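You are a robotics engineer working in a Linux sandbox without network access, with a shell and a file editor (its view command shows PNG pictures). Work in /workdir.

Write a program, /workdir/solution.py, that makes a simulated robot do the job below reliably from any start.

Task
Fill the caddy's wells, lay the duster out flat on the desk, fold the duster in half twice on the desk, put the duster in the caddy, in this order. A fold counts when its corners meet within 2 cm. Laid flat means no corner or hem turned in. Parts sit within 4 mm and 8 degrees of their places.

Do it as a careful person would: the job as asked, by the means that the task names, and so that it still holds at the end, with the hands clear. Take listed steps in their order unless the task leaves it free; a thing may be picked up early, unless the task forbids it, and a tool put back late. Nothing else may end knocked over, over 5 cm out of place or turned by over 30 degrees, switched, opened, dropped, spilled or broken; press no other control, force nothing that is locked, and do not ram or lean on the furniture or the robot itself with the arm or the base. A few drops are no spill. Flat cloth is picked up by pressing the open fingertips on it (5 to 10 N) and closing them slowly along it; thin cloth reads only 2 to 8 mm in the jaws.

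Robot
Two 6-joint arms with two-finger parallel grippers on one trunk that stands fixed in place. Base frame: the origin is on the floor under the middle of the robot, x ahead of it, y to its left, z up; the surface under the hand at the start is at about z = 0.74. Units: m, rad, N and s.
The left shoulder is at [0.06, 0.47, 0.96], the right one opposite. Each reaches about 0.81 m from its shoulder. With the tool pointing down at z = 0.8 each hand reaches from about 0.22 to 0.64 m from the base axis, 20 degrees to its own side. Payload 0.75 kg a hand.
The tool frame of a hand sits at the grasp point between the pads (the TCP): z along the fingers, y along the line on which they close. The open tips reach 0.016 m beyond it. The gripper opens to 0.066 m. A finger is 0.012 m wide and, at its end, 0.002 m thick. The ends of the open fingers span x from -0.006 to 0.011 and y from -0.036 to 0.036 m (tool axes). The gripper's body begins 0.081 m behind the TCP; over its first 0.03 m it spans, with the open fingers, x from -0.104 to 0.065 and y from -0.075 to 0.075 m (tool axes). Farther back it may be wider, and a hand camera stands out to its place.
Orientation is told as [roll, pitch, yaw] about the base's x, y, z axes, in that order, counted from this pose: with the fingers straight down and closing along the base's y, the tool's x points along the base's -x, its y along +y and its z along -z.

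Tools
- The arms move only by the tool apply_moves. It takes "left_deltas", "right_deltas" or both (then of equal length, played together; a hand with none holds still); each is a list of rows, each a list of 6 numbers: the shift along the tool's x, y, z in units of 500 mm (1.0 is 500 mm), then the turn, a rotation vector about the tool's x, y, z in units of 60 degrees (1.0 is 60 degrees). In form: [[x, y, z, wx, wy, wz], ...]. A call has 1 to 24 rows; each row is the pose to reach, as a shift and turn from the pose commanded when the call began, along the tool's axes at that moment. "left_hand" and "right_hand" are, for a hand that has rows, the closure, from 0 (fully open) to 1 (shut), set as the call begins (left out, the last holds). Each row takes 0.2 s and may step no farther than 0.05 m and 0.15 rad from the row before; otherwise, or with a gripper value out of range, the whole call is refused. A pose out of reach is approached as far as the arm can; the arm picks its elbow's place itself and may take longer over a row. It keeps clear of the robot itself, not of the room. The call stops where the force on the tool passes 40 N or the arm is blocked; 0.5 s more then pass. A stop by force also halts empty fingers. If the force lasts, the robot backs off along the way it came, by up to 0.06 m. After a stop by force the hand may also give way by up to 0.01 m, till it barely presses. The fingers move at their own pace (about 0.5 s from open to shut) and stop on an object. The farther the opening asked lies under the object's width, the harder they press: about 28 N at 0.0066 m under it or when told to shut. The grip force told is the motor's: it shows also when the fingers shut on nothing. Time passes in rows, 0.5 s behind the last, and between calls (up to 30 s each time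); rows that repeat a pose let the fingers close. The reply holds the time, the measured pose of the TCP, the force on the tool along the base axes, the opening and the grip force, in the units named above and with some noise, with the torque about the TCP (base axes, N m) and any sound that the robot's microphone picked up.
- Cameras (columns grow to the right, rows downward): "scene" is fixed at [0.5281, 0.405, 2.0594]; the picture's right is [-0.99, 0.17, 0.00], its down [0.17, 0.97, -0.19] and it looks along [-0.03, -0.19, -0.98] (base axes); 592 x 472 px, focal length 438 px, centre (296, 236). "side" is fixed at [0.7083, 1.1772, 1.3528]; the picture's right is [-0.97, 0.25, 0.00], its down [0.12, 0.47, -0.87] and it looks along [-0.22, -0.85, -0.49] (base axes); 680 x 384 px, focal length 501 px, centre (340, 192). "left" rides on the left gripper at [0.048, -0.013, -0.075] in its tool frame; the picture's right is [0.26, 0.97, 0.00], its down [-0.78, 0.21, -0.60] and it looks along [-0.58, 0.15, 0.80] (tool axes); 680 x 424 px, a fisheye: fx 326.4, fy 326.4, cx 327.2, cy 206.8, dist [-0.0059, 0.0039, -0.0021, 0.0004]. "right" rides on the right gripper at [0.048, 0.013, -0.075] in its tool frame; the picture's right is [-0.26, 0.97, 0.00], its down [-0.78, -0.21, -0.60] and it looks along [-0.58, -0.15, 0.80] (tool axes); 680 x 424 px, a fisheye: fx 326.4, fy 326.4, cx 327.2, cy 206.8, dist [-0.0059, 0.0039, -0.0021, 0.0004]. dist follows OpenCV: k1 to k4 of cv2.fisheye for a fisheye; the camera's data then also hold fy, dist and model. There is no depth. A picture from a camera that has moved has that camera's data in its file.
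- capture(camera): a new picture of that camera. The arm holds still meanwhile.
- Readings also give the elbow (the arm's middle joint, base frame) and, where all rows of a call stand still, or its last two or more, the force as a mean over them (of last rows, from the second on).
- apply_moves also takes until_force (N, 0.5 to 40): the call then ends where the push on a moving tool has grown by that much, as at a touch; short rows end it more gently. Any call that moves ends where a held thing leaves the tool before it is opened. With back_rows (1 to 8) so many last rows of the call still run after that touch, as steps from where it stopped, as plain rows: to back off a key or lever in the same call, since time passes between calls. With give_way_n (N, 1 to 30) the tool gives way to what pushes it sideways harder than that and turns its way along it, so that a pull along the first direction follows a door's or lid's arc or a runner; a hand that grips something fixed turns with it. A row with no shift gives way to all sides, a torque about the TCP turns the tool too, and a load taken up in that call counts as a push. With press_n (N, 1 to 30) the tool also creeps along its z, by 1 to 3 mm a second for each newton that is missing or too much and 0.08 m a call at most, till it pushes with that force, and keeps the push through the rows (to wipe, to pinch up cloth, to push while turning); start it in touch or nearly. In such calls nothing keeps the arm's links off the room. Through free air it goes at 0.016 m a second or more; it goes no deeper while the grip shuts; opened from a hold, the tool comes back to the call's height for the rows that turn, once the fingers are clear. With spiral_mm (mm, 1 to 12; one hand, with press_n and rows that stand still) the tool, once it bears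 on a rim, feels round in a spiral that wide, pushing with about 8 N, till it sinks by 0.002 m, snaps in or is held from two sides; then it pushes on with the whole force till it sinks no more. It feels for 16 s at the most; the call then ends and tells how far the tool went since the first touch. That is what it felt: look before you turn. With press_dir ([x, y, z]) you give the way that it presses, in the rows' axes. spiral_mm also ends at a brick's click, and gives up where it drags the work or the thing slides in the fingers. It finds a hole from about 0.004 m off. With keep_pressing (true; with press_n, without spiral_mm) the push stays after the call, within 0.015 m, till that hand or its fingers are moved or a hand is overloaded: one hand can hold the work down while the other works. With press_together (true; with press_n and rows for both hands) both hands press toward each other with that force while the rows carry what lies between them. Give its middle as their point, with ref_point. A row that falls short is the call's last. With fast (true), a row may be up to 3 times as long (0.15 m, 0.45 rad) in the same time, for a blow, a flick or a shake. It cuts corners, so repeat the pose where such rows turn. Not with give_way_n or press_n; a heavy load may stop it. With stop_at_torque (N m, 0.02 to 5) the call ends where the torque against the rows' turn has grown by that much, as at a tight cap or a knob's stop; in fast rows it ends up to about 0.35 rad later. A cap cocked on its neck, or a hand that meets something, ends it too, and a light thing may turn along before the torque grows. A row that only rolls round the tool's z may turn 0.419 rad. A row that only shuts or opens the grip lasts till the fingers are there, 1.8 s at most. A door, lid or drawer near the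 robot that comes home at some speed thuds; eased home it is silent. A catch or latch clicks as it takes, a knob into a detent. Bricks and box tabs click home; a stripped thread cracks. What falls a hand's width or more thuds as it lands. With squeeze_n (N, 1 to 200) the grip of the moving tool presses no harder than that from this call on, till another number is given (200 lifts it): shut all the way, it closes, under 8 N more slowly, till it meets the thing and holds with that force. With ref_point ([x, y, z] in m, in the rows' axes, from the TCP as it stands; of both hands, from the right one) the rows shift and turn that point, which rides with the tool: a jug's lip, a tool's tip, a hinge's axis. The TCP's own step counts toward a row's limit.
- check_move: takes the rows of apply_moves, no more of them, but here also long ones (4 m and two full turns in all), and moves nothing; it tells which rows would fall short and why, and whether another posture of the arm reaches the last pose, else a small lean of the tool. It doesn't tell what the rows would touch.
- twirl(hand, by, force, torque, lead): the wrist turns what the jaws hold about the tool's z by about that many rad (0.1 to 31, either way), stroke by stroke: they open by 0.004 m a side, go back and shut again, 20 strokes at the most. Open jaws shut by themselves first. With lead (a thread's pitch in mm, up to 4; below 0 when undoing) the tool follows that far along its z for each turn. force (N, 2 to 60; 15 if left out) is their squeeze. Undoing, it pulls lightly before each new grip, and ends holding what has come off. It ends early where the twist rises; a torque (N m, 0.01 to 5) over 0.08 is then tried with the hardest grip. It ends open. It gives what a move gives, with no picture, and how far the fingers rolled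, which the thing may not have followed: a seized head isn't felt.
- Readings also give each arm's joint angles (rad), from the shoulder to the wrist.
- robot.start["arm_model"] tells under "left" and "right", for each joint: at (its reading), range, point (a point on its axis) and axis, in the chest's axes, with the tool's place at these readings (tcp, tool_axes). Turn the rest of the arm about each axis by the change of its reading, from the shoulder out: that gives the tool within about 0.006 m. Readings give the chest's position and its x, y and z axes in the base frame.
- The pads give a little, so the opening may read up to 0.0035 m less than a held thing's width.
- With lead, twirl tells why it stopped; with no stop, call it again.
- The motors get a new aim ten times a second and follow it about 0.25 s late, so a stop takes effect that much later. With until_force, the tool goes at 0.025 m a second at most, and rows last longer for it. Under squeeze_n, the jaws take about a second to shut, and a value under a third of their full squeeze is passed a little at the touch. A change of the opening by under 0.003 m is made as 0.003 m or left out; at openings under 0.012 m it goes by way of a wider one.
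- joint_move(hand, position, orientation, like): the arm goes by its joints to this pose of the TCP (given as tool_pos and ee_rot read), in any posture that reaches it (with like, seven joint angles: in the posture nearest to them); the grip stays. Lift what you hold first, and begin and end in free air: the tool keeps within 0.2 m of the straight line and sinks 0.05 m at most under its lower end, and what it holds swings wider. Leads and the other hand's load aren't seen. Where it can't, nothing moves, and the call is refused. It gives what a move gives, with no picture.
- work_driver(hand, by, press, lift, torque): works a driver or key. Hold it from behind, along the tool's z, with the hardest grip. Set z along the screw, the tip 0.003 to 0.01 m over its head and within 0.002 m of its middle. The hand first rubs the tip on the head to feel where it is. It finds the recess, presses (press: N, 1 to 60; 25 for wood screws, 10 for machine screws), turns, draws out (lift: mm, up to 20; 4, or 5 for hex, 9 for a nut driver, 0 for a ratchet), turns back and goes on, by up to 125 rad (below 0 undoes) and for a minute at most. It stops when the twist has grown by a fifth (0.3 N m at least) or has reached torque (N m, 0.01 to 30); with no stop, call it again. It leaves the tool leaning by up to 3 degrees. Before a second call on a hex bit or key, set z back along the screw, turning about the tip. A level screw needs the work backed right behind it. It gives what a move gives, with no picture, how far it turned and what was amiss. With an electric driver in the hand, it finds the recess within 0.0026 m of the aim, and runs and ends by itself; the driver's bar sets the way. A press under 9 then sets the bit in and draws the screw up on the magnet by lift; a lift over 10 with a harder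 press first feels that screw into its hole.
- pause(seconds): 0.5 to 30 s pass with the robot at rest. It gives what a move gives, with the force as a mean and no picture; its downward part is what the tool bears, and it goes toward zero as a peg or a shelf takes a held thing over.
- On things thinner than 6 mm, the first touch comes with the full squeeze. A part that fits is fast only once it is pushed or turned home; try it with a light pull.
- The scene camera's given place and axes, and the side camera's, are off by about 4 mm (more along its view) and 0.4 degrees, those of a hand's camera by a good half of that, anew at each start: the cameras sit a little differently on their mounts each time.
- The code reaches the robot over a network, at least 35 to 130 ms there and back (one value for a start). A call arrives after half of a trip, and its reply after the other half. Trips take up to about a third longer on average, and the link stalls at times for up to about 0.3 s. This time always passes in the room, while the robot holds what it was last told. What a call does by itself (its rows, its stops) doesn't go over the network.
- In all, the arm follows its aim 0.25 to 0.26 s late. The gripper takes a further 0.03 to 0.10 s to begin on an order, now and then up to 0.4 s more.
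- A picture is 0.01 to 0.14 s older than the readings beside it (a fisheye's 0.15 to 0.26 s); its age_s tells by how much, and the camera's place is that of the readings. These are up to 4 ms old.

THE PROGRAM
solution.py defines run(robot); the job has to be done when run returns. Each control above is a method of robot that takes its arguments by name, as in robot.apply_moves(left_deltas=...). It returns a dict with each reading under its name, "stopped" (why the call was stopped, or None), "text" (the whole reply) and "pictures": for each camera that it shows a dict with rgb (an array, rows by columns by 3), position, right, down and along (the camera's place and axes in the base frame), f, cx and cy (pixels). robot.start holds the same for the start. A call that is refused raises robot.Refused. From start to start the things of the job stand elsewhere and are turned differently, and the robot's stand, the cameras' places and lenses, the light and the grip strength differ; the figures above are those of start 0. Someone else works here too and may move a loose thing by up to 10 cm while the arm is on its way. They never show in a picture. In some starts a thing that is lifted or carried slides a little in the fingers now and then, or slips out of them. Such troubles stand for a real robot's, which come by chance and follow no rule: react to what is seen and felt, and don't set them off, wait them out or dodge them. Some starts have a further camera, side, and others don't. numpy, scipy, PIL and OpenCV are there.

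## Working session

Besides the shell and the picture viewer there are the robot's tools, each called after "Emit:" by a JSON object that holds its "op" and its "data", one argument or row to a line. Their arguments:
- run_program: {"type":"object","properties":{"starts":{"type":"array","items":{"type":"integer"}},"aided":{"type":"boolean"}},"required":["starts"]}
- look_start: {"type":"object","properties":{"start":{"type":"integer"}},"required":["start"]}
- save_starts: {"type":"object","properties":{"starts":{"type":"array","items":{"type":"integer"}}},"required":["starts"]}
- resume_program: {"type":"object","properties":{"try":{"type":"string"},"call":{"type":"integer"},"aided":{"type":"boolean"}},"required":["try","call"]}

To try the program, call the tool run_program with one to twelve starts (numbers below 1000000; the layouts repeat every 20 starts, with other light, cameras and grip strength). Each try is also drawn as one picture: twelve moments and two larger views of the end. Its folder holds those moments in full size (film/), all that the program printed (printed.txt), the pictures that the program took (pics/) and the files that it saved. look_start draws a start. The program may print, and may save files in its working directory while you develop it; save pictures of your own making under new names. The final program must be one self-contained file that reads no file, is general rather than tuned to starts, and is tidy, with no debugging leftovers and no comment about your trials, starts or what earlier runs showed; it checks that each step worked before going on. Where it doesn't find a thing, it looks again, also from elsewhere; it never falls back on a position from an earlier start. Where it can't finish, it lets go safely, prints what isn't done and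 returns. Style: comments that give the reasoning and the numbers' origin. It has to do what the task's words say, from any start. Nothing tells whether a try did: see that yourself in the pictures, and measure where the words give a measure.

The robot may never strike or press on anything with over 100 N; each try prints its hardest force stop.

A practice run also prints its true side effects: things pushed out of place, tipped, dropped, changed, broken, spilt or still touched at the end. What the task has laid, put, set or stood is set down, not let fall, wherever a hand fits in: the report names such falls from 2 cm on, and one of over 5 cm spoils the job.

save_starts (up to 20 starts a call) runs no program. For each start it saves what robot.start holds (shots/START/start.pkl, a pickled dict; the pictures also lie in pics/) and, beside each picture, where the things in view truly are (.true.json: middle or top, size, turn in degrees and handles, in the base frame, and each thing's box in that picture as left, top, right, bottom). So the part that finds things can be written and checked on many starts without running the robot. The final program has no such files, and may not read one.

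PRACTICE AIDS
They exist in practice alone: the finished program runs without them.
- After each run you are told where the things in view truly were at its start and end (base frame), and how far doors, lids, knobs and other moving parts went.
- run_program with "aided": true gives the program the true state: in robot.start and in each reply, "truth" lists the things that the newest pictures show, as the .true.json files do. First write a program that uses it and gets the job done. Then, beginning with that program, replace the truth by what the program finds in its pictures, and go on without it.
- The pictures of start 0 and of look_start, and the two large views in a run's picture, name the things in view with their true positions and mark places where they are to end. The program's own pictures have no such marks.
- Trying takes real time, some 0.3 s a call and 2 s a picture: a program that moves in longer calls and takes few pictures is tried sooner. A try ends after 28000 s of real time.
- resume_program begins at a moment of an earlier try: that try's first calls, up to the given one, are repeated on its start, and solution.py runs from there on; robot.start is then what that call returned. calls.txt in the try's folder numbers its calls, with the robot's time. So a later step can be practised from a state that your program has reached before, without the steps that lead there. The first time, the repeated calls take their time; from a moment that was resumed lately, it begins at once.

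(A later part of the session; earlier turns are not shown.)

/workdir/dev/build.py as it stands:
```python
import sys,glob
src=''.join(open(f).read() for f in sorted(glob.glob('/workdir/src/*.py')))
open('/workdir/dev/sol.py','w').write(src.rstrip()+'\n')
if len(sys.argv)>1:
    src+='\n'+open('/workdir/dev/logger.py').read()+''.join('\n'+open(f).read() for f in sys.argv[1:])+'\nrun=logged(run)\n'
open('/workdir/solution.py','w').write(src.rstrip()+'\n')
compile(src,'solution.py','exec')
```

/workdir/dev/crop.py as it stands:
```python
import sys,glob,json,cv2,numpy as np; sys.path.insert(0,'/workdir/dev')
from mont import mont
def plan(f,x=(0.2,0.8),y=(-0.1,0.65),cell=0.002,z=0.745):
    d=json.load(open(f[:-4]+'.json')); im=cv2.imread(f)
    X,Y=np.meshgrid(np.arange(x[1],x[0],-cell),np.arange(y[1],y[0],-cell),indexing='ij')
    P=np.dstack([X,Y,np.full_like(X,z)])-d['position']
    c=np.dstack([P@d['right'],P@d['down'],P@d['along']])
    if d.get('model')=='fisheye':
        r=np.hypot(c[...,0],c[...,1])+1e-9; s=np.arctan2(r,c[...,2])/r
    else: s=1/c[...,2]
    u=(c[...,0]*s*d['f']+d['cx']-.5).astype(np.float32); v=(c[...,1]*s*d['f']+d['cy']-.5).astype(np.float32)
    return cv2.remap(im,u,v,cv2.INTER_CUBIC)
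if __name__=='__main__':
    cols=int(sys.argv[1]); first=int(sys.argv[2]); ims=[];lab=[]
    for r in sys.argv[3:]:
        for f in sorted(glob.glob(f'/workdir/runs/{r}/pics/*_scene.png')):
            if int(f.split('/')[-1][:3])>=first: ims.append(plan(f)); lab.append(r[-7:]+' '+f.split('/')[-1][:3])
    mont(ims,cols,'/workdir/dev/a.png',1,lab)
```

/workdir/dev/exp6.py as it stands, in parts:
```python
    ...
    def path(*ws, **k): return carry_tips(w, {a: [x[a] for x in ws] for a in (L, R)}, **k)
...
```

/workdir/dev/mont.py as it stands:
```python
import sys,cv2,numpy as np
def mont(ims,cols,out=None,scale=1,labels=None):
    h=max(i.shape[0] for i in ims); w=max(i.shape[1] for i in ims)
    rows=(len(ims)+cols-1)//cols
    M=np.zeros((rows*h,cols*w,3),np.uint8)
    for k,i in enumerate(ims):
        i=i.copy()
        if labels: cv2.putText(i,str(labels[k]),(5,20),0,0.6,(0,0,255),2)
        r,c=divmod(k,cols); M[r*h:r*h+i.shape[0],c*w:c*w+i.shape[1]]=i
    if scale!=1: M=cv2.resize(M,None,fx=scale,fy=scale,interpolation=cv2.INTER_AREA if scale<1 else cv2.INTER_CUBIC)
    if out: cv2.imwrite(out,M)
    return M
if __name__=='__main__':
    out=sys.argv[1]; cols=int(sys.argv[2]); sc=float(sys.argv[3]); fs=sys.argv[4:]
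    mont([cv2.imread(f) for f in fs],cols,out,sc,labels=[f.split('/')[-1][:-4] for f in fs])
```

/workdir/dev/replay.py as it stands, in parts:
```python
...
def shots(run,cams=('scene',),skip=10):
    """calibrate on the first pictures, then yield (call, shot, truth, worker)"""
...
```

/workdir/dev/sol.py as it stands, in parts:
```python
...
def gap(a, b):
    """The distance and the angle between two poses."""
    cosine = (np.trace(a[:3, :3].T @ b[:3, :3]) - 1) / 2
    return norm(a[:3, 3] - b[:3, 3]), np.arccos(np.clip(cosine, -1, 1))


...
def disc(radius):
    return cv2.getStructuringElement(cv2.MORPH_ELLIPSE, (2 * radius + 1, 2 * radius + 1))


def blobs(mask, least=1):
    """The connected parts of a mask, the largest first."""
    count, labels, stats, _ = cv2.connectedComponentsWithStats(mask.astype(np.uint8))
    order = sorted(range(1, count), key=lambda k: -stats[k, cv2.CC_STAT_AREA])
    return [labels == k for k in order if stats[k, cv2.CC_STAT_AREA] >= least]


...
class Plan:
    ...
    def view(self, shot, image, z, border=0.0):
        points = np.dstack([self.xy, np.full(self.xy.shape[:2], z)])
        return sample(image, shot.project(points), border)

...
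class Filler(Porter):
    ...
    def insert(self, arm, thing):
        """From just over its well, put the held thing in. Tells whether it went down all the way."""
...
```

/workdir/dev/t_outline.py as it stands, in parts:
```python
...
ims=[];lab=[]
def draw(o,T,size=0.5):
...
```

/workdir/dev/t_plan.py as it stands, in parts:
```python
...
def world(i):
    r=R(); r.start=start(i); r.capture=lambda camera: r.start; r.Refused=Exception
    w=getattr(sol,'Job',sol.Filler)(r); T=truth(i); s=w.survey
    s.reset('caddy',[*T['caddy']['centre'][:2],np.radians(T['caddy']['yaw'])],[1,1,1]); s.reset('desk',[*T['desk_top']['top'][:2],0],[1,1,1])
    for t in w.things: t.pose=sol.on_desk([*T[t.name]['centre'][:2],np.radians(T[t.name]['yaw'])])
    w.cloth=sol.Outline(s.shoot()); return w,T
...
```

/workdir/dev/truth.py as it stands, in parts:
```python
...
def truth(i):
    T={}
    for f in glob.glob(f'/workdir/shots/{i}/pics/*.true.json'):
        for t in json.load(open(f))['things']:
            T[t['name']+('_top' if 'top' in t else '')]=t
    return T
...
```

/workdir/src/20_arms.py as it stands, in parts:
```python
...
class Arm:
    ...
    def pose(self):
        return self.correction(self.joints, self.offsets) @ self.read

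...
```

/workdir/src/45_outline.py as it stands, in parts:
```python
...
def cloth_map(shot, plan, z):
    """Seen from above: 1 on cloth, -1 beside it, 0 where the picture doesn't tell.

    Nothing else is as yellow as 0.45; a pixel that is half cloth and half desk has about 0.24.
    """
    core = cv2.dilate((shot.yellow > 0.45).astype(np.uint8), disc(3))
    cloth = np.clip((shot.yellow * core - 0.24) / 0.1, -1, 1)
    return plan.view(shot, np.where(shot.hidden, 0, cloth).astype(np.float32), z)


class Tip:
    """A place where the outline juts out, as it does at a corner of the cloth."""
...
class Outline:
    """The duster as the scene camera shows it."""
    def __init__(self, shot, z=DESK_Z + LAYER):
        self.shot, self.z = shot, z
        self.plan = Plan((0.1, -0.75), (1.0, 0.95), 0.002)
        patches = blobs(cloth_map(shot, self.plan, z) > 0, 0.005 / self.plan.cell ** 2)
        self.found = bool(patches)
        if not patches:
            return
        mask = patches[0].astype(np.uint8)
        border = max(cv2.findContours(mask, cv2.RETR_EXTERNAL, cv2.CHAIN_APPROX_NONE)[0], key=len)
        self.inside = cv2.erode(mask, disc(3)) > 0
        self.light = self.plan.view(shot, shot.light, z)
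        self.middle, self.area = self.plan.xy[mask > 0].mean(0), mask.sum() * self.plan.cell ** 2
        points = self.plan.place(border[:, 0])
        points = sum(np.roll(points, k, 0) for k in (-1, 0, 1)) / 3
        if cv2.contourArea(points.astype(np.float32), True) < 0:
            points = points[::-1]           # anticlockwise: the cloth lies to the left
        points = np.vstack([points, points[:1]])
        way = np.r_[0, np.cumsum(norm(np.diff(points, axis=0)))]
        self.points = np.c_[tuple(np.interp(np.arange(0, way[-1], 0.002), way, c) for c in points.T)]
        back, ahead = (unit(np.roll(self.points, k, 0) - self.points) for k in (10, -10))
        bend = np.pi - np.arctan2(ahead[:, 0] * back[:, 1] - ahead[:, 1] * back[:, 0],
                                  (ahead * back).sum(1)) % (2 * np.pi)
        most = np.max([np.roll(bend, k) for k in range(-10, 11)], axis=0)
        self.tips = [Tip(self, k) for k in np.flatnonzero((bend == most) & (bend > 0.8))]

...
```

```bash
cd /workdir/dev && cat plot_lay.py truth.py; timeout 550 python3 t_plan.py
```

```text
import sys; sys.path.insert(0,'/workdir/dev')
from truth import *; from mont import mont; import cv2
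import sol
S=260
def P(p): return (int((0.95-p[1])*S*0.95), int((1.02-p[0])*S*0.95))
def poly(im,c,sz,yaw,col,t=1):
    R=sol.about_z(yaw)[:2,:2]; pts=sol.rectangle((0,0),np.array(sz))@R.T+np.array(c[:2])
    cv2.polylines(im,[np.array([P(p) for p in pts])],True,col,t)
def draw(i,T=None):
    T=T or truth(i); im=np.full((250,400,3),255,np.uint8)
    poly(im,T['desk_top']['top'],(.7,1.2),0,(150,150,150))
    for s in (1,-1):
        for r,col in((.597,(0,180,0)),(.70,(180,220,180))): cv2.circle(im,P((.06,.47*s)),int(r*S*.95),col,1)
    c=T['caddy']; yaw=np.radians(c['yaw']); poly(im,c['centre'],(.25,.276),yaw,(160,130,0),2)
    for n,(m,sz) in sol.WELLS.items():
        p=sol.carry(sol.on_desk([*c['centre'][:2],yaw]),[*m,0]); cv2.circle(im,P(p),4,(0,0,0),-1)
    for n,col in (('polish bottle',(255,0,0)),('pot brush',(0,120,200)),('pumice block',(90,90,90)),('dry sponge',(180,100,255))):
        cv2.circle(im,P(T[n]['centre']),6,col,-1)
    cv2.fillPoly(im,[np.array([P(p) for p in T['duster']['corners']])],(0,210,230))
    cv2.line(im,P((.19,.7)),P((.19,-.7)),(0,0,0),1); cv2.line(im,P((.1,0)),P((.25,0)),(0,0,0),1)
    return im
if __name__=='__main__':
    mont([draw(i) for i in range(20)],4,'/workdir/dev/a.png',1,labels=list(range(20)))
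import json,glob,pickle,numpy as np
def truth(i):
    T={}
    for f in glob.glob(f'/workdir/shots/{i}/pics/*.true.json'):
        for t in json.load(open(f))['things']:
            T[t['name']+('_top' if 'top' in t else '')]=t
    return T
def start(i): return pickle.load(open(f'/workdir/shots/{i}/start.pkl','rb'))
0 MOVE[0, -4, -20] r4 pum:r0/25 pot:r0/32 dry:r0/30 pol:r8/38 tray 0.65 wells at -150 MOVE[0, 4, 20] r4 3s
1 MOVE[0, -12, 20] r5 pum:r0/25 pot:r0/32 dry:r17/55 pol:r0/38 tray 0.49 wells at 78 MOVE[0, 12, -20] r5 3s
2 MOVE[-8, -12, -30] r6 pum:r0/25 pot:r0/32 dry:r0/30 pol:r8/38 tray 0.54 wells at -109 MOVE[8, 12, 30] r6 3s
3 pot:r0/32 pol:r8/38 STAGE pum:r [ 0.34 -0.03] pum:r0/25 STAGE dry:l [0.34 0.03] dry:r8/55 MOVE[0, -4, 0] r3 tray 0.45 wells at 75 MOVE[0, 4, 0] r3 7s
4 pum:r0/45 pot:r0/32 dry:r8/55 pol:r0/38 MOVE[0, -2, 0] r2 tray 0.54 wells at 118 MOVE[0, 2, 0] r2 3s
5 MOVE[0, 0, 110] r13 pum:r0/25 pot:r0/32 dry:r8/30 pol:r0/38 MOVE[-4, -14, 0] r6 tray 0.52 wells at 150 MOVE[4, 14, -110] r13 4s
6 MOVE[-6, -6, 30] r5 pum:r0/25 pot:r0/32 dry:r17/55 pol:r0/38 tray 0.50 wells at 79 MOVE[6, 6, -30] r5 3s
7 MOVE[-4, -8, -50] r7 pum:r0/45 pot:r0/32 dry:r0/30 pol:r8/38 tray 0.65 wells at -147 MOVE[4, 8, 50] r7 3s
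8 MOVE[-6, -18, -70] r9 pum:r0/25 pot:r0/32 dry:r17/55 pol:r8/38 tray 0.55 wells at -118 MOVE[6, 18, 70] r9 3s
9 MOVE[2, 0, -20] r4 pum:r0/25 pot:r0/32 dry:r0/30 pol:r17/38 tray 0.67 wells at -144 MOVE[-2, 0, 20] r4 3s
10 MOVE[-8, -14, 10] r7 pum:r0/25 pot:r0/32 dry:r8/55 pol:r0/38 tray 0.57 wells at 122 MOVE[8, 14, -10] r7 3s
11 MOVE[0, -6, 0] r3 pum:r0/25 pot:r0/32 dry:r8/55 pol:r0/38 tray 0.54 wells at 110 MOVE[0, 6, 0] r3 3s
12 MOVE[-4, -8, -70] r9 pum:r0/25 pot:r0/32 dry:r17/55 pol:r8/38 tray 0.66 wells at -152 MOVE[4, 8, 70] r9 3s
13 MOVE[-8, -12, 10] r6 pum:r0/45 pot:r0/32 dry:r8/55 pol:r0/38 tray 0.52 wells at 103 MOVE[8, 12, -10] r6 3s
14 MOVE[-4, -2, -70] r9 pum:r0/25 pot:r0/32 dry:r8/30 pol:r8/38 MOVE[-4, -20, 0] r8 tray 0.50 wells at -134 MOVE[8, 22, 70] r9 3s
15 MOVE[-2, -4, 20] r4 pum:r0/45 pot:r0/32 pol:r0/38 STAGE dry:r [ 0.45 -0.06] dry:r8/55 tray 0.51 wells at 102 MOVE[2, 4, -20] r4 4s
16 MOVE[6, -16, 70] r9 pum:r8/25 pot:r0/32 pol:r0/38 STAGE dry:l [0.34 0.03] dry:r17/55 MOVE[-10, -4, 20] r5 tray 0.57 wells at 164 MOVE[4, 20, -90] r11 5s
17 MOVE[2, -6, 90] r11 pum:r8/45 pot:r0/32 pol:r0/38 dry:r25/55 tray 0.67 wells at 141 MOVE[-2, 6, -90] r9 r3 4s
18 MOVE[-6, -14, 0] l7 pot:r0/32 dry:l8/55 pol:r0/38 STAGE pum:l [0.29 0.06] pum:r0/25 NOPARK 3s
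19 MOVE[-2, -2, 10] r3 pum:r0/25 pot:r0/32 dry:r17/30 pol:r0/38 MOVE[-4, -10, 10] r5 tray 0.56 wells at 164 MOVE[6, 12, -20] r6 3s
```

```bash
cd /workdir/dev && python3 plot_lay.py
```

```text
(no output)
```

View /workdir/dev/a.png

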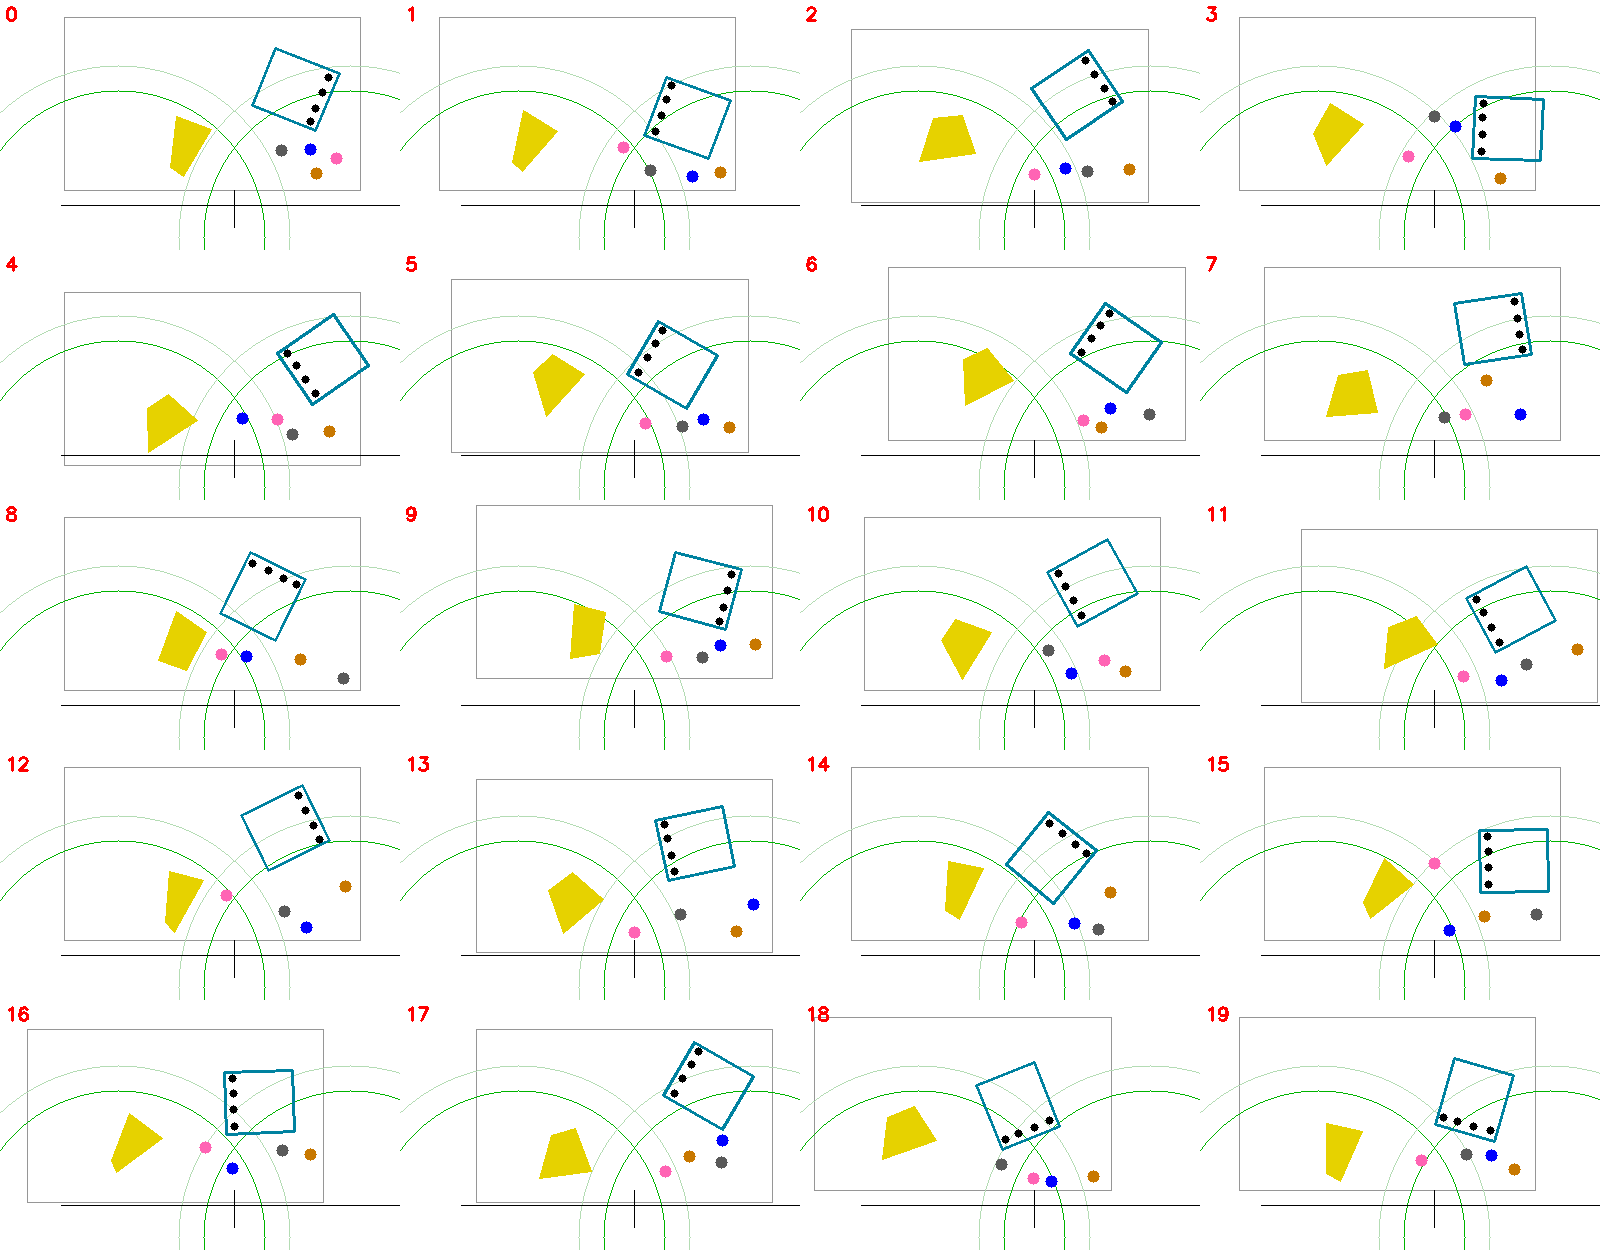

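View /workdir/runs/012_start18/film.png

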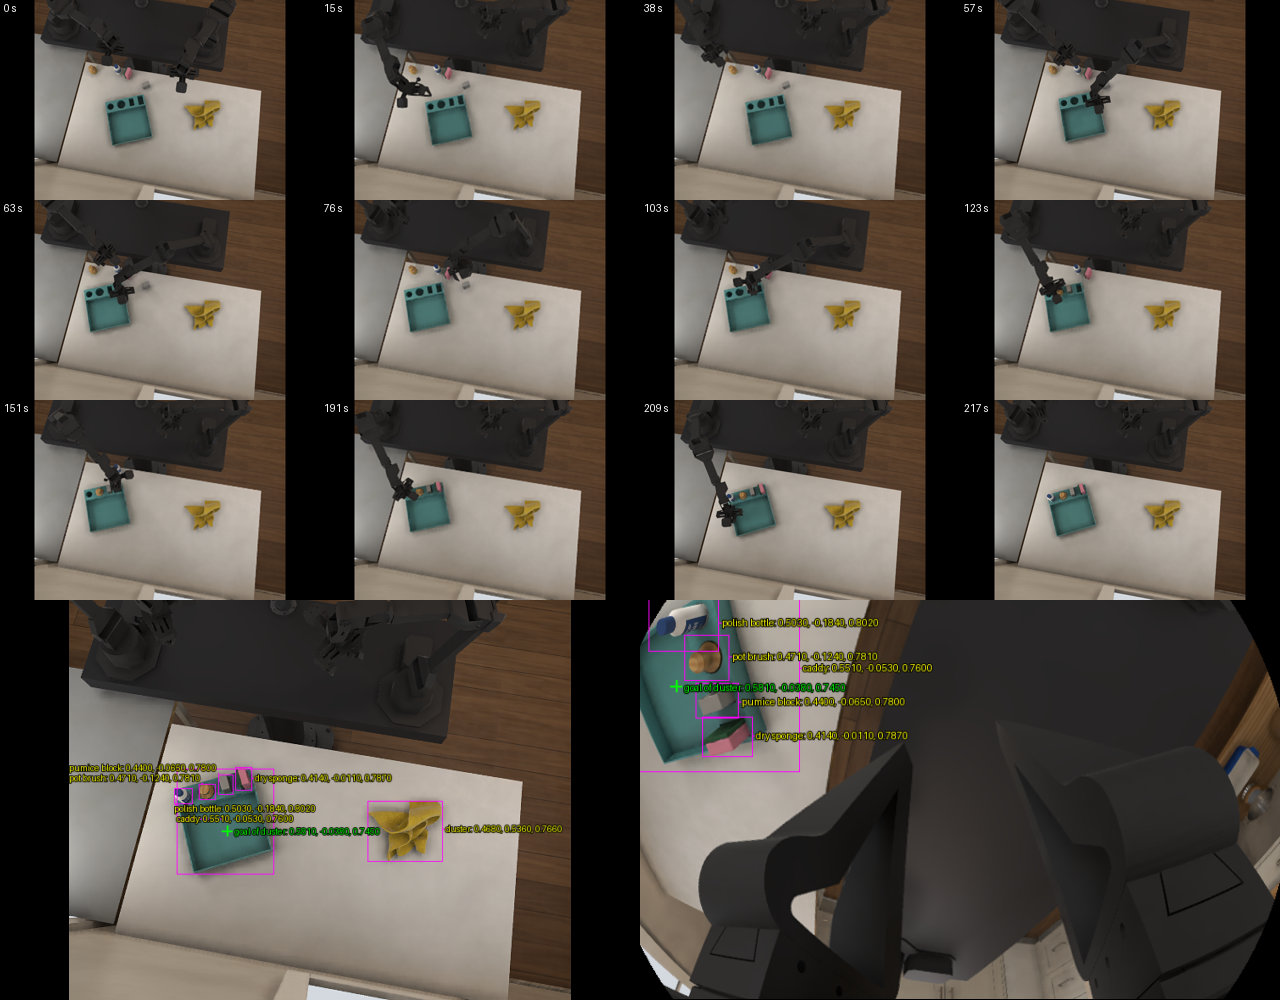

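```bash
cd /workdir && ls -d runs/00[6-9]* runs/01[01]*; for r in runs/007_start*; do echo $r; cat $r/printed.txt | cut -c1-200 | grep -v stopped; done | head -60; ls runs/009_start37/pics | head -50
```

```text
runs/006_start0
runs/006_start11
runs/006_start17
runs/006_start6
runs/006_start7
runs/006_start9
runs/007_start20
runs/007_start26
runs/007_start29
runs/007_start31
runs/007_start37
runs/007_start40
runs/007_start46
runs/007_start49
runs/007_start51
runs/007_start57
runs/008_start51
runs/009_start37
runs/010_start11
runs/010_start13
runs/010_start6
runs/011_start0
runs/011_start3
runs/011_start5
runs/011_start8
runs/007_start20
{'b1': 0.014, 't': 'crease', 'at': 0.055, 'b2': 0.022, 'short': 0.025}
TypeError: bad operand type for unary -: 'NoneType'
 [('run', 999), ('spread', 936), ('lift_and_lay', 917), ('pinch_well', 901), ('pinch', 846), ('at', 843), ('tool_axes', 68)]
runs/007_start26
{'b1': 0.014, 't': 'crease', 'at': 0.075, 'b2': 0.022, 'short': 0.025}
 61    91s open [0.98]  w4.3 w2.3,3.8
113   155s fold1 held (-14,13,15) (-232,-121,-6) end (-1,17,22) (-235,-119,-6)  w0.0,0.0(fz[11, 5]) w5.8,0.0(fz[12, 5]) w0.0(fz[4])
127   177s fold2 held (3,23,18) (-119,21,17) (45,191,0) end (4,23,18) (-121,6,16) (47,199,0) top 0.795  w4.1
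142   202s stow (38,15,18) (78,-64,-3) (58,87,31) top 0.81  w4.3
runs/007_start29
{'b1': 0.014, 't': 'crease', 'at': 0.075, 'b2': 0.022, 'short': 0.025}
TypeError: bad operand type for unary -: 'NoneType'
 [('run', 999), ('spread', 936), ('lift_and_lay', 917), ('pinch_well', 901), ('pinch', 846), ('at', 843), ('tool_axes', 68)]
runs/007_start31
{'b1': 0.014, 't': 'open', 'at': 0.075, 'b2': 0.022, 'short': 0.025}
 96   148s open [0.83, 0.72, 0.68]  w2.4 w3.4,4.8 w2.7,3.1 w2.7,4.4
115   173s fold1 held (-8,-38,35) (10,-54,2) end (29,-47,26) (34,-58,11)  w6.8,8.2
151   216s fold2 held (29,-47,26) (76,252,18) (42,310,7) end (29,-47,26) (76,252,18) (42,310,7) top 0.784  w0.0 w0.0 w33.3
TypeError: bad operand type for unary -: 'NoneType'
 [('run', 1000), ('stow', 986), ('pinch_well', 901), ('pinch', 846), ('at', 843), ('tool_axes', 68)]
runs/007_start37
{'b1': 0.022, 't': 'open', 'at': 0.07, 'b2': 0.025, 'short': 0.03, 'arc': 0.7}
 61    84s open [0.98]  w2.3 w2.3,5.9
 83   113s fold1 held (-6,1,23) (2,-7,13) end (10,0,10) (12,-5,9)  w6.5,4.5
 98   133s fold2 held (10,1,10) (13,18,18) (14,183,3) end (11,1,9) (15,19,13) (12,188,0) top 0.788  w3.1
113   160s stow (-17,-2,0) (-56,-6,0) (11,-42,1) top 0.803  w17.5
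runs/007_start40
{'b1': 0.022, 't': 'stack', 'at': 0.065, 'b2': 0.022, 'short': 0.025, 'over': 0.03}
TypeError: bad operand type for unary -: 'NoneType'
 [('run', 999), ('spread', 936), ('lift_and_lay', 917), ('pinch_well', 901), ('pinch', 846), ('at', 843), ('tool_axes', 68)]
runs/007_start46
{'b1': 0.022, 't': 'open', 'at': 0.065, 'b2': 0.022, 'short': 0.025, 'over': 0.03}
  [call 64 refused: it found no way there; nothing moved]
Refused: it found no way there; nothing moved
 [('run', 999), ('spread', 940), ('lift_and_lay', 917), ('pinch_well', 901), ('pinch', 846), ('travel', 721), ('swing', 250), ('f', 794), ('call', 67), ('_answer', 53)]
runs/007_start49
{'b1': 0.014, 't': 'open', 'at': 0.07, 'b2': 0.025, 'short': 0.03, 'arc': 0.7}
TypeError: bad operand type for unary -: 'NoneType'
 [('run', 999), ('spread', 936), ('lift_and_lay', 917), ('pinch_well', 901), ('pinch', 846), ('at', 843), ('tool_axes', 68)]
runs/007_start51
{'b1': 0.014, 't': 'crease', 'at': 0.075, 'b2': 0.022, 'short': 0.025}
 61    86s open [0.97]  w2.2 w3.5,3.2
 87   116s fold1 held (-282,21,42) (-312,12,-5) end (-311,17,5) (-312,12,-5)  w0.0,2.2 w5.3
101   133s fold2 held (-315,21,5) (-292,18,48) (-125,214,4) end (-314,21,4) (-307,-2,12) (-124,214,4) top 0.774  w2.7
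145   186s stow (-314,20,4) (-307,-3,12) (-125,214,4) top 0.774  w0.0(fz[1]) w0.0(fz[4]) w0.0(fz[1])
runs/007_start57
{'b1': 0.022, 't': 'stack', 'at': 0.075, 'b2': 0.028, 'short': 0.03, 'over': 0.04}
TypeError: bad operand type for unary -: 'NoneType'
 [('run', 999), ('spread', 940), ('lift_and_lay', 917), ('pinch_well', 901), ('pinch', 846), ('at', 843), ('tool_axes', 68)]
102_left.json
102_left.png
103_right.json
103_right.png
104_scene.json
104_scene.png
105_scene.json
105_scene.png
106_scene.json
106_scene.png
109_right.json
109_right.png
112_right.json
112_right.png
116_right.json
116_right.png
119_right.json
119_right.png
124_left.json
124_left.png
127_left.json
127_left.png
131_left.json
131_left.png
134_left.json
134_left.png
136_scene.json
136_scene.png
144_left.json
144_left.png
148_left.json
148_left.png
156_left.json
156_left.png
161_left.json
161_left.png
169_left.json
169_left.png
173_left.json
173_left.png
179_left.json
179_left.png
183_left.json
183_left.png
190_left.json
190_left.png
194_left.json
194_left.png
202_left.json
202_left.png
```

```bash
cd /workdir && ls runs/007_start37/pics/*.png | xargs -n1 basename | tr '\n' ' '; cat runs/009_start37/printed.txt | cut -c1-200; cat dev/crop2.py
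```

```text
000_left.png 000_right.png 000_scene.png 000_side.png 003_scene.png 004_scene.png 007_right.png 011_right.png 014_right.png 018_right.png 023_left.png 026_left.png 030_left.png 033_left.png 036_scene.png 051_scene.png 074_scene.png 090_left.png 091_right.png 092_scene.png 100_scene.png 110_side.png 111_left.png 112_scene.png 118_scene.png 119_side.png 129_side.png 136_scene.png 137_side.png  36   151s bite 0.03 open 0.05 roll 1 off (7,-6) tipz 0.009 w2 4.7 corner-tip (2,-10,1) (10,-33,8)  w5.2
 47   164s bite 0.03 open 0.05 roll 9 off (3,-1) tipz 0.009 w2 7.2 corner-tip (-2,-12,6) (8,-25,13)  w7.7
 58   181s bite 0.03 open 0.05 roll 17 off (3,-3) tipz 0.013 w2 4.1 corner-tip (-1,-14,-1) (5,-20,8)  w4.3
 67   191s bite 0.04 open 0.05 roll 1 off (6,-6) tipz 0.01 w2 4.9 corner-tip (-1,-15,8) (0,-20,25)  w8.6
 77   203s bite 0.04 open 0.05 roll 13 off (3,-5) tipz 0.011 w2 8.8 corner-tip (1,-22,-9) (-3,-18,-3)  w9.5
 88   216s bite 0.025 open 0.04 roll 16 off (1,-2) tipz 0.011 w2 4.1 corner-tip (2,-21,-1) (-1,-14,0)  w4.9
100   230s bite 0.025 open 0.04 roll 24 off (0,-3) tipz 0.014 w2 4.1 corner-tip (-8,-23,-3) (1,-2,2)  w4.7
111   242s bite 0.035 open 0.066 roll 10 off (-1,0) tipz 0.011 w2 9.2 corner-tip (-1,-24,8) (-4,-10,13)  w9.5
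121   254s bite 0.05 open 0.066 roll 1 off (4,-6) tipz 0.01 w2 6.8 corner-tip (-2,-16,4) (-1,-5,11)  w11.0
134   269s bite 0.05 open 0.066 roll 10 off (1,-4) tipz 0.011 w2 9.5 corner-tip (-2,-27,10) (-2,-7,-3)  w11.3
import sys,glob; sys.path.insert(0,'/workdir/dev')
from crop import plan; from mont import mont
n=int(sys.argv[1]); ims=[];lab=[]
for r in sys.argv[2:]:
    for f in sorted(glob.glob(f'/workdir/runs/{r}/pics/*_scene.png'))[-n:]:
        ims.append(plan(f,(0.22,0.70),(-0.16,0.36),0.002)); lab.append(r[-7:]+' '+f.split('/')[-1][:3])
mont(ims,n,'/workdir/dev/a.png',1,lab)
```

```bash
cd /workdir && P=runs/007_start37/pics; python3 dev/mont.py dev/a.png 3 0.9 $P/074_scene.png $P/090_left.png $P/091_right.png $P/100_scene.png $P/110_side.png $P/111_left.png $P/118_scene.png $P/119_side.png runs/009_start37/pics/194_left.png
```

```text
(no output)
```

View /workdir/dev/a.png

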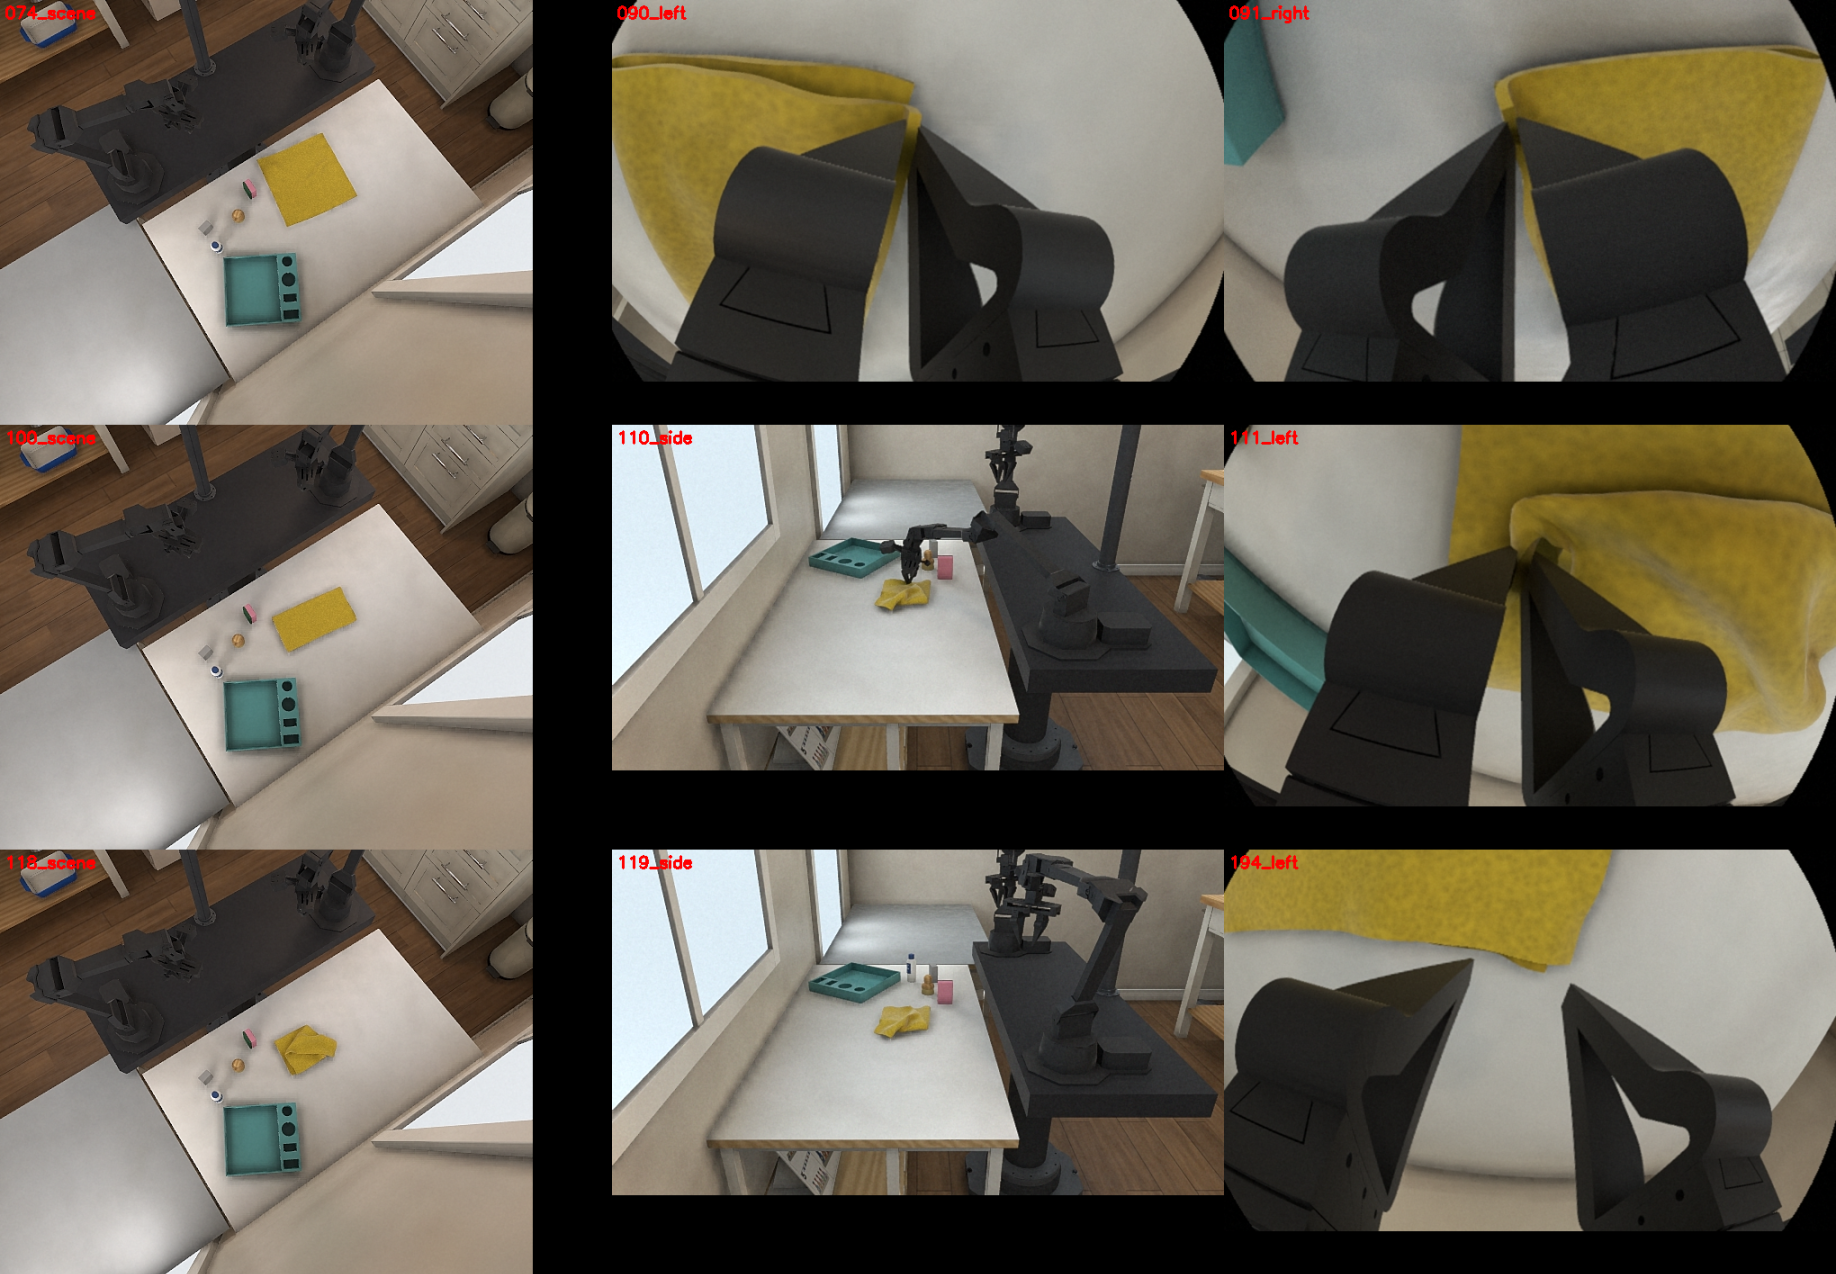

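```bash
cd /workdir/dev && cat t_outline.py crop.py; ls ../runs | head -40 | tr '\n' ' '; python3 - <<'E'
import sys; sys.path.insert(0,'.')
from truth import *
print(truth(3)['duster'])
E
```

```text
from replay import *; import cv2,glob; from mont import mont
ims=[];lab=[]
def draw(o,T,size=0.5):
    pl=sol.Plan(o.middle-size/2,o.middle+size/2,0.002)
    im=np.clip(pl.view(o.shot,o.shot.colour,o.z)*210,0,255).astype(np.uint8)[...,::-1].copy()
    P=lambda p:tuple(int(round(v)) for v in pl.pixel(p))
    for k in T['duster']['own_corners']: cv2.circle(im,P(np.array(k)),3,(255,0,0),1)
    for t in o.tips: cv2.line(im,P(t.xy),P(t.xy-0.02*t.inward),(0,0,255),1)
    im=im[::-1,::-1].copy(); n=im.shape[0]
    for t in o.tips:
        p=P(t.xy-0.025*t.inward); cv2.putText(im,'%.1f'%t.flaw,(n-p[0]-10,n-p[1]+4),0,0.4,(0,0,0),1)
    return im
if __name__=='__main__':
  for run in sys.argv[1:]:
    for i,shot,T,w in shots(run):
        if sol.gap(w.left.pose,sol.pose([.13,.23,1.08]))[0]>.06: continue
        o=sol.Outline(shot); K=np.array(T['duster']['own_corners'])[:,:2]; op=T['duster']['lies_open']
        q,short=o.quadrangle()
        if q is not None and (op>.9 or short.max()<.02): print(run,i,op,'area %.3f'%(o.area/.313**2),'sides',(sol.norm(q-np.roll(q,1,0))*1000).round(),'short',(short*1000).round(),'err',(np.array([k-q[sol.norm(q-k).argmin()] for k in K])*1000).round().astype(int).tolist())
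        if op<.9: ims.append(draw(o,T)); lab.append('%s %d'%(run[-3:],i))
  mont(ims[:35],7,'/workdir/dev/a.png',1,lab)
import sys,glob,json,cv2,numpy as np; sys.path.insert(0,'/workdir/dev')
from mont import mont
def plan(f,x=(0.2,0.8),y=(-0.1,0.65),cell=0.002,z=0.745):
    d=json.load(open(f[:-4]+'.json')); im=cv2.imread(f)
    X,Y=np.meshgrid(np.arange(x[1],x[0],-cell),np.arange(y[1],y[0],-cell),indexing='ij')
    P=np.dstack([X,Y,np.full_like(X,z)])-d['position']
    c=np.dstack([P@d['right'],P@d['down'],P@d['along']])
    if d.get('model')=='fisheye':
        r=np.hypot(c[...,0],c[...,1])+1e-9; s=np.arctan2(r,c[...,2])/r
    else: s=1/c[...,2]
    u=(c[...,0]*s*d['f']+d['cx']-.5).astype(np.float32); v=(c[...,1]*s*d['f']+d['cy']-.5).astype(np.float32)
    return cv2.remap(im,u,v,cv2.INTER_CUBIC)
if __name__=='__main__':
    cols=int(sys.argv[1]); first=int(sys.argv[2]); ims=[];lab=[]
    for r in sys.argv[3:]:
        for f in sorted(glob.glob(f'/workdir/runs/{r}/pics/*_scene.png')):
            if int(f.split('/')[-1][:3])>=first: ims.append(plan(f)); lab.append(r[-7:]+' '+f.split('/')[-1][:3])
    mont(ims,cols,'/workdir/dev/a.png',1,lab)
002_start1 003_start1 004_start0 004_start17 004_start6 004_start9 005_start0 005_start1 005_start17 005_start5 005_start6 005_start9 006_start0 006_start11 006_start17 006_start6 006_start7 006_start9 007_start20 007_start26 007_start29 007_start31 007_start37 007_start40 007_start46 007_start49 007_start51 007_start57 008_start51 009_start37 010_start11 010_start13 010_start6 011_start0 011_start3 011_start5 011_start8 012_start15 012_start16 012_start18 {'name': 'duster', 'centre': [0.467, 0.413, 0.761], 'corners': [[0.35, 0.437, 0.747], [0.514, 0.29, 0.746], [0.599, 0.421, 0.759], [0.481, 0.492, 0.757]], 'top_z': 0.804, 'own_corners':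 [[0.599, 0.421, 0.759], [0.525, 0.482, 0.743], [0.416, 0.371, 0.743], [0.514, 0.29, 0.746]], 'lies_open': 0.28, 'box': [336, 95, 496, 249]}
```

```bash
cd /workdir && python3 - <<'E'
p='src/45_outline.py'; s=open(p).read()
old=s[s.index("    Nothing else is as yellow"):s.index("    return plan.view(shot, np.where(shot.hidden")]
new='''    Nothing else has patches as yellow as 0.45, though the cloth's ridges may be as pale as 0.33.
    A pixel that is half cloth and half desk has about 0.24.
    """
    core = cv2.dilate((shot.yellow > 0.45).astype(np.uint8), disc(12 if shot.arm else 4))
    cloth = np.clip((shot.yellow * core - 0.24) / 0.1, -1, 1)
'''
s=s.replace(old,new)
s=s.replace("        self.tips = [Tip(self, k) for k in np.flatnonzero((bend == most) & (bend > 0.8))]","        peaks = np.flatnonzero((bend == most) & (bend > 0.8))\n        self.tips = [Tip(self, k) for k in peaks[np.diff(peaks, prepend=-99) > 10]]")
open(p,'w').write(s)
E
python3 dev/build.py; cd dev; cat > t_heaps.py <<'E'
from t_outline import *; from t_plan import world
for i in range(20):
    w,T=world(i); im=draw(w.cloth,T,.4); ims.append(cv2.resize(im,None,fx=1.6,fy=1.6,interpolation=cv2.INTER_CUBIC)); lab.append(i)
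mont(ims,5,'/workdir/dev/a.png',1,lab)
E
python3 t_heaps.py
```

```text
(no output)
```

View /workdir/dev/a.png

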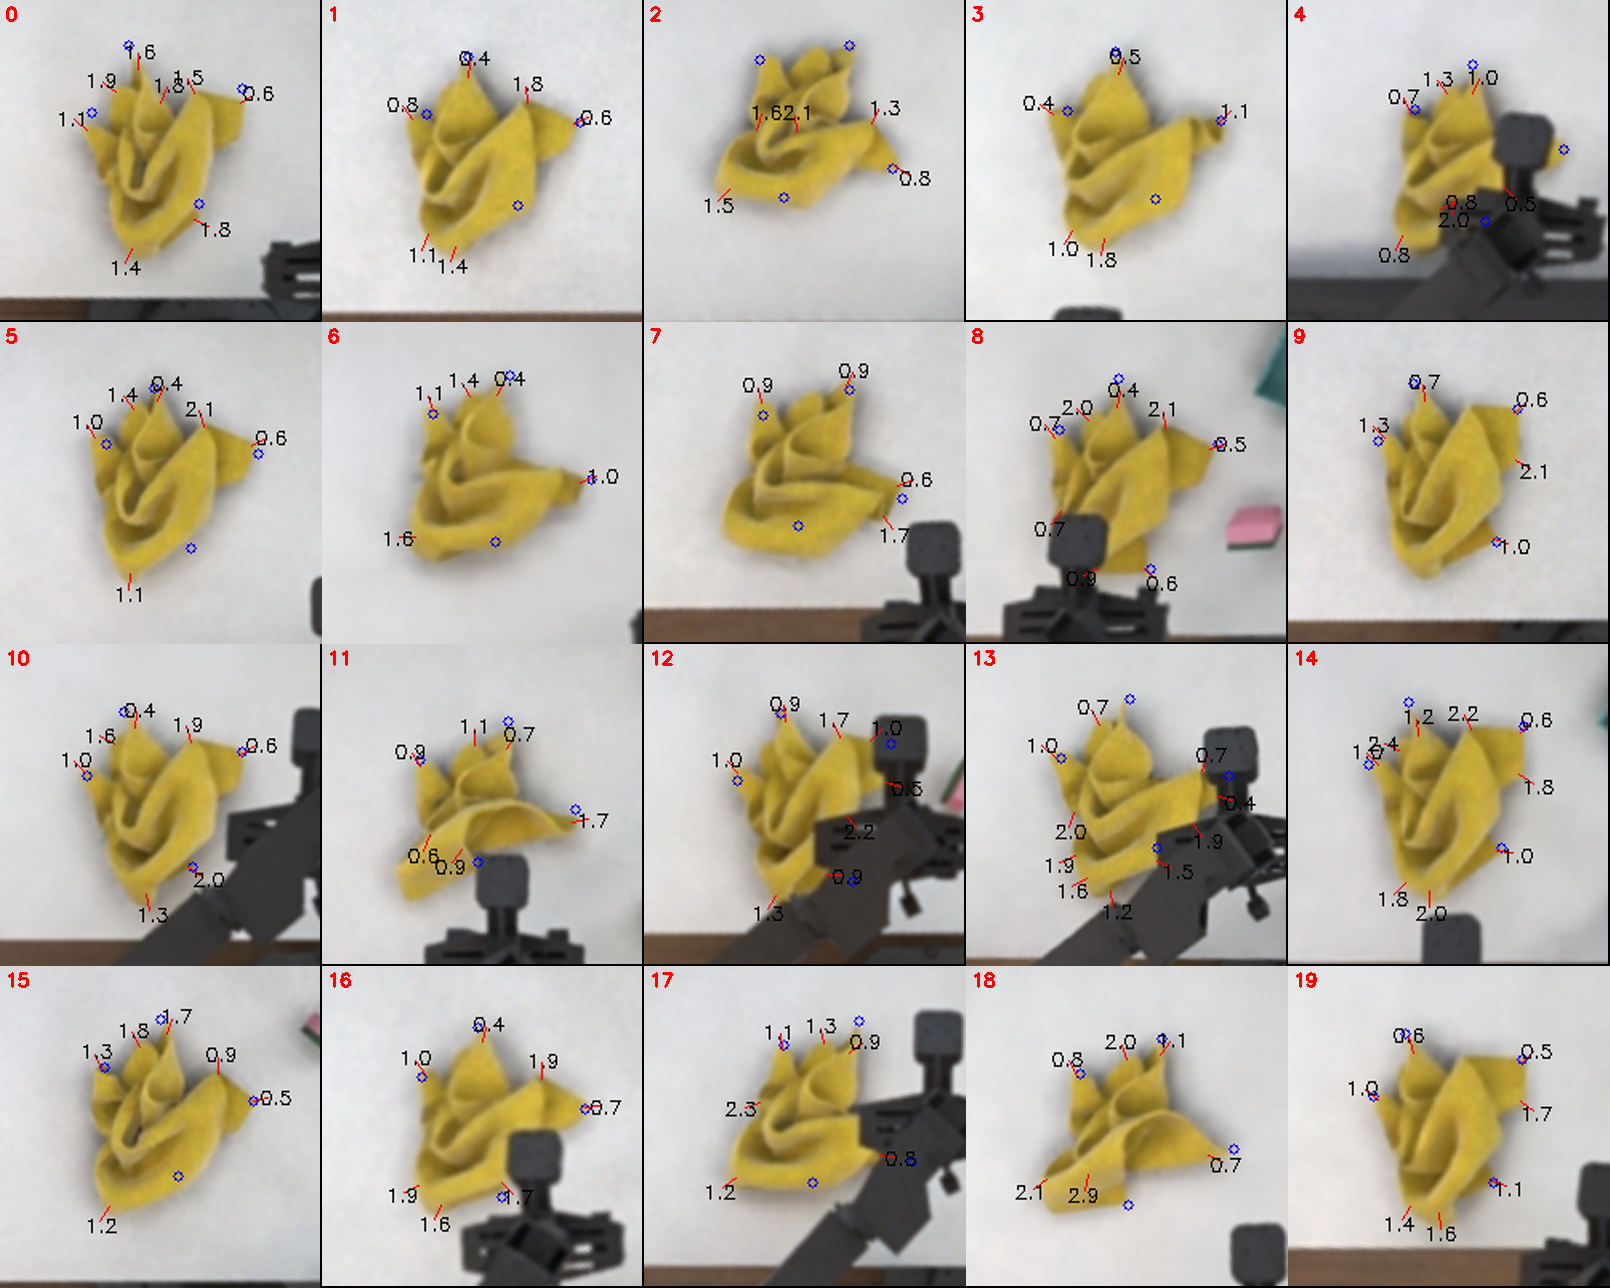

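```bash
cd /workdir && python3 - <<'E'
p='src/45_outline.py'; s=open(p).read()
s=s.replace('''        patches = blobs(cloth_map(shot, self.plan, z) > 0, 0.005 / self.plan.cell ** 2)
''','''        mask = (cloth_map(shot, self.plan, z) > 0).astype(np.uint8)
        mask = cv2.morphologyEx(mask, cv2.MORPH_CLOSE, disc(3))     # over gleams on its ridges
        patches = blobs(mask, 0.005 / self.plan.cell ** 2)
''')
open(p,'w').write(s)
E
python3 dev/build.py; cd dev; cat > t_drag.py <<'E'
from t_outline import *
for run in sys.argv[1:]:
    n=0
    for i,shot,T,w in shots(run):
        if sol.gap(w.left.pose,sol.pose([.13,.23,1.08]))[0]>.06: continue
        n+=1
        if n in (2,3) and (n==2 or T['duster']['lies_open']<.95): ims.append(draw(sol.Outline(shot),T,.56)); lab.append('%s %d'%(run[-2:],i))
mont(ims,6,'/workdir/dev/a.png',1,lab)
E
python3 t_drag.py $(cd ../runs; ls -d 006* 007*)
```

```text
(no output)
```

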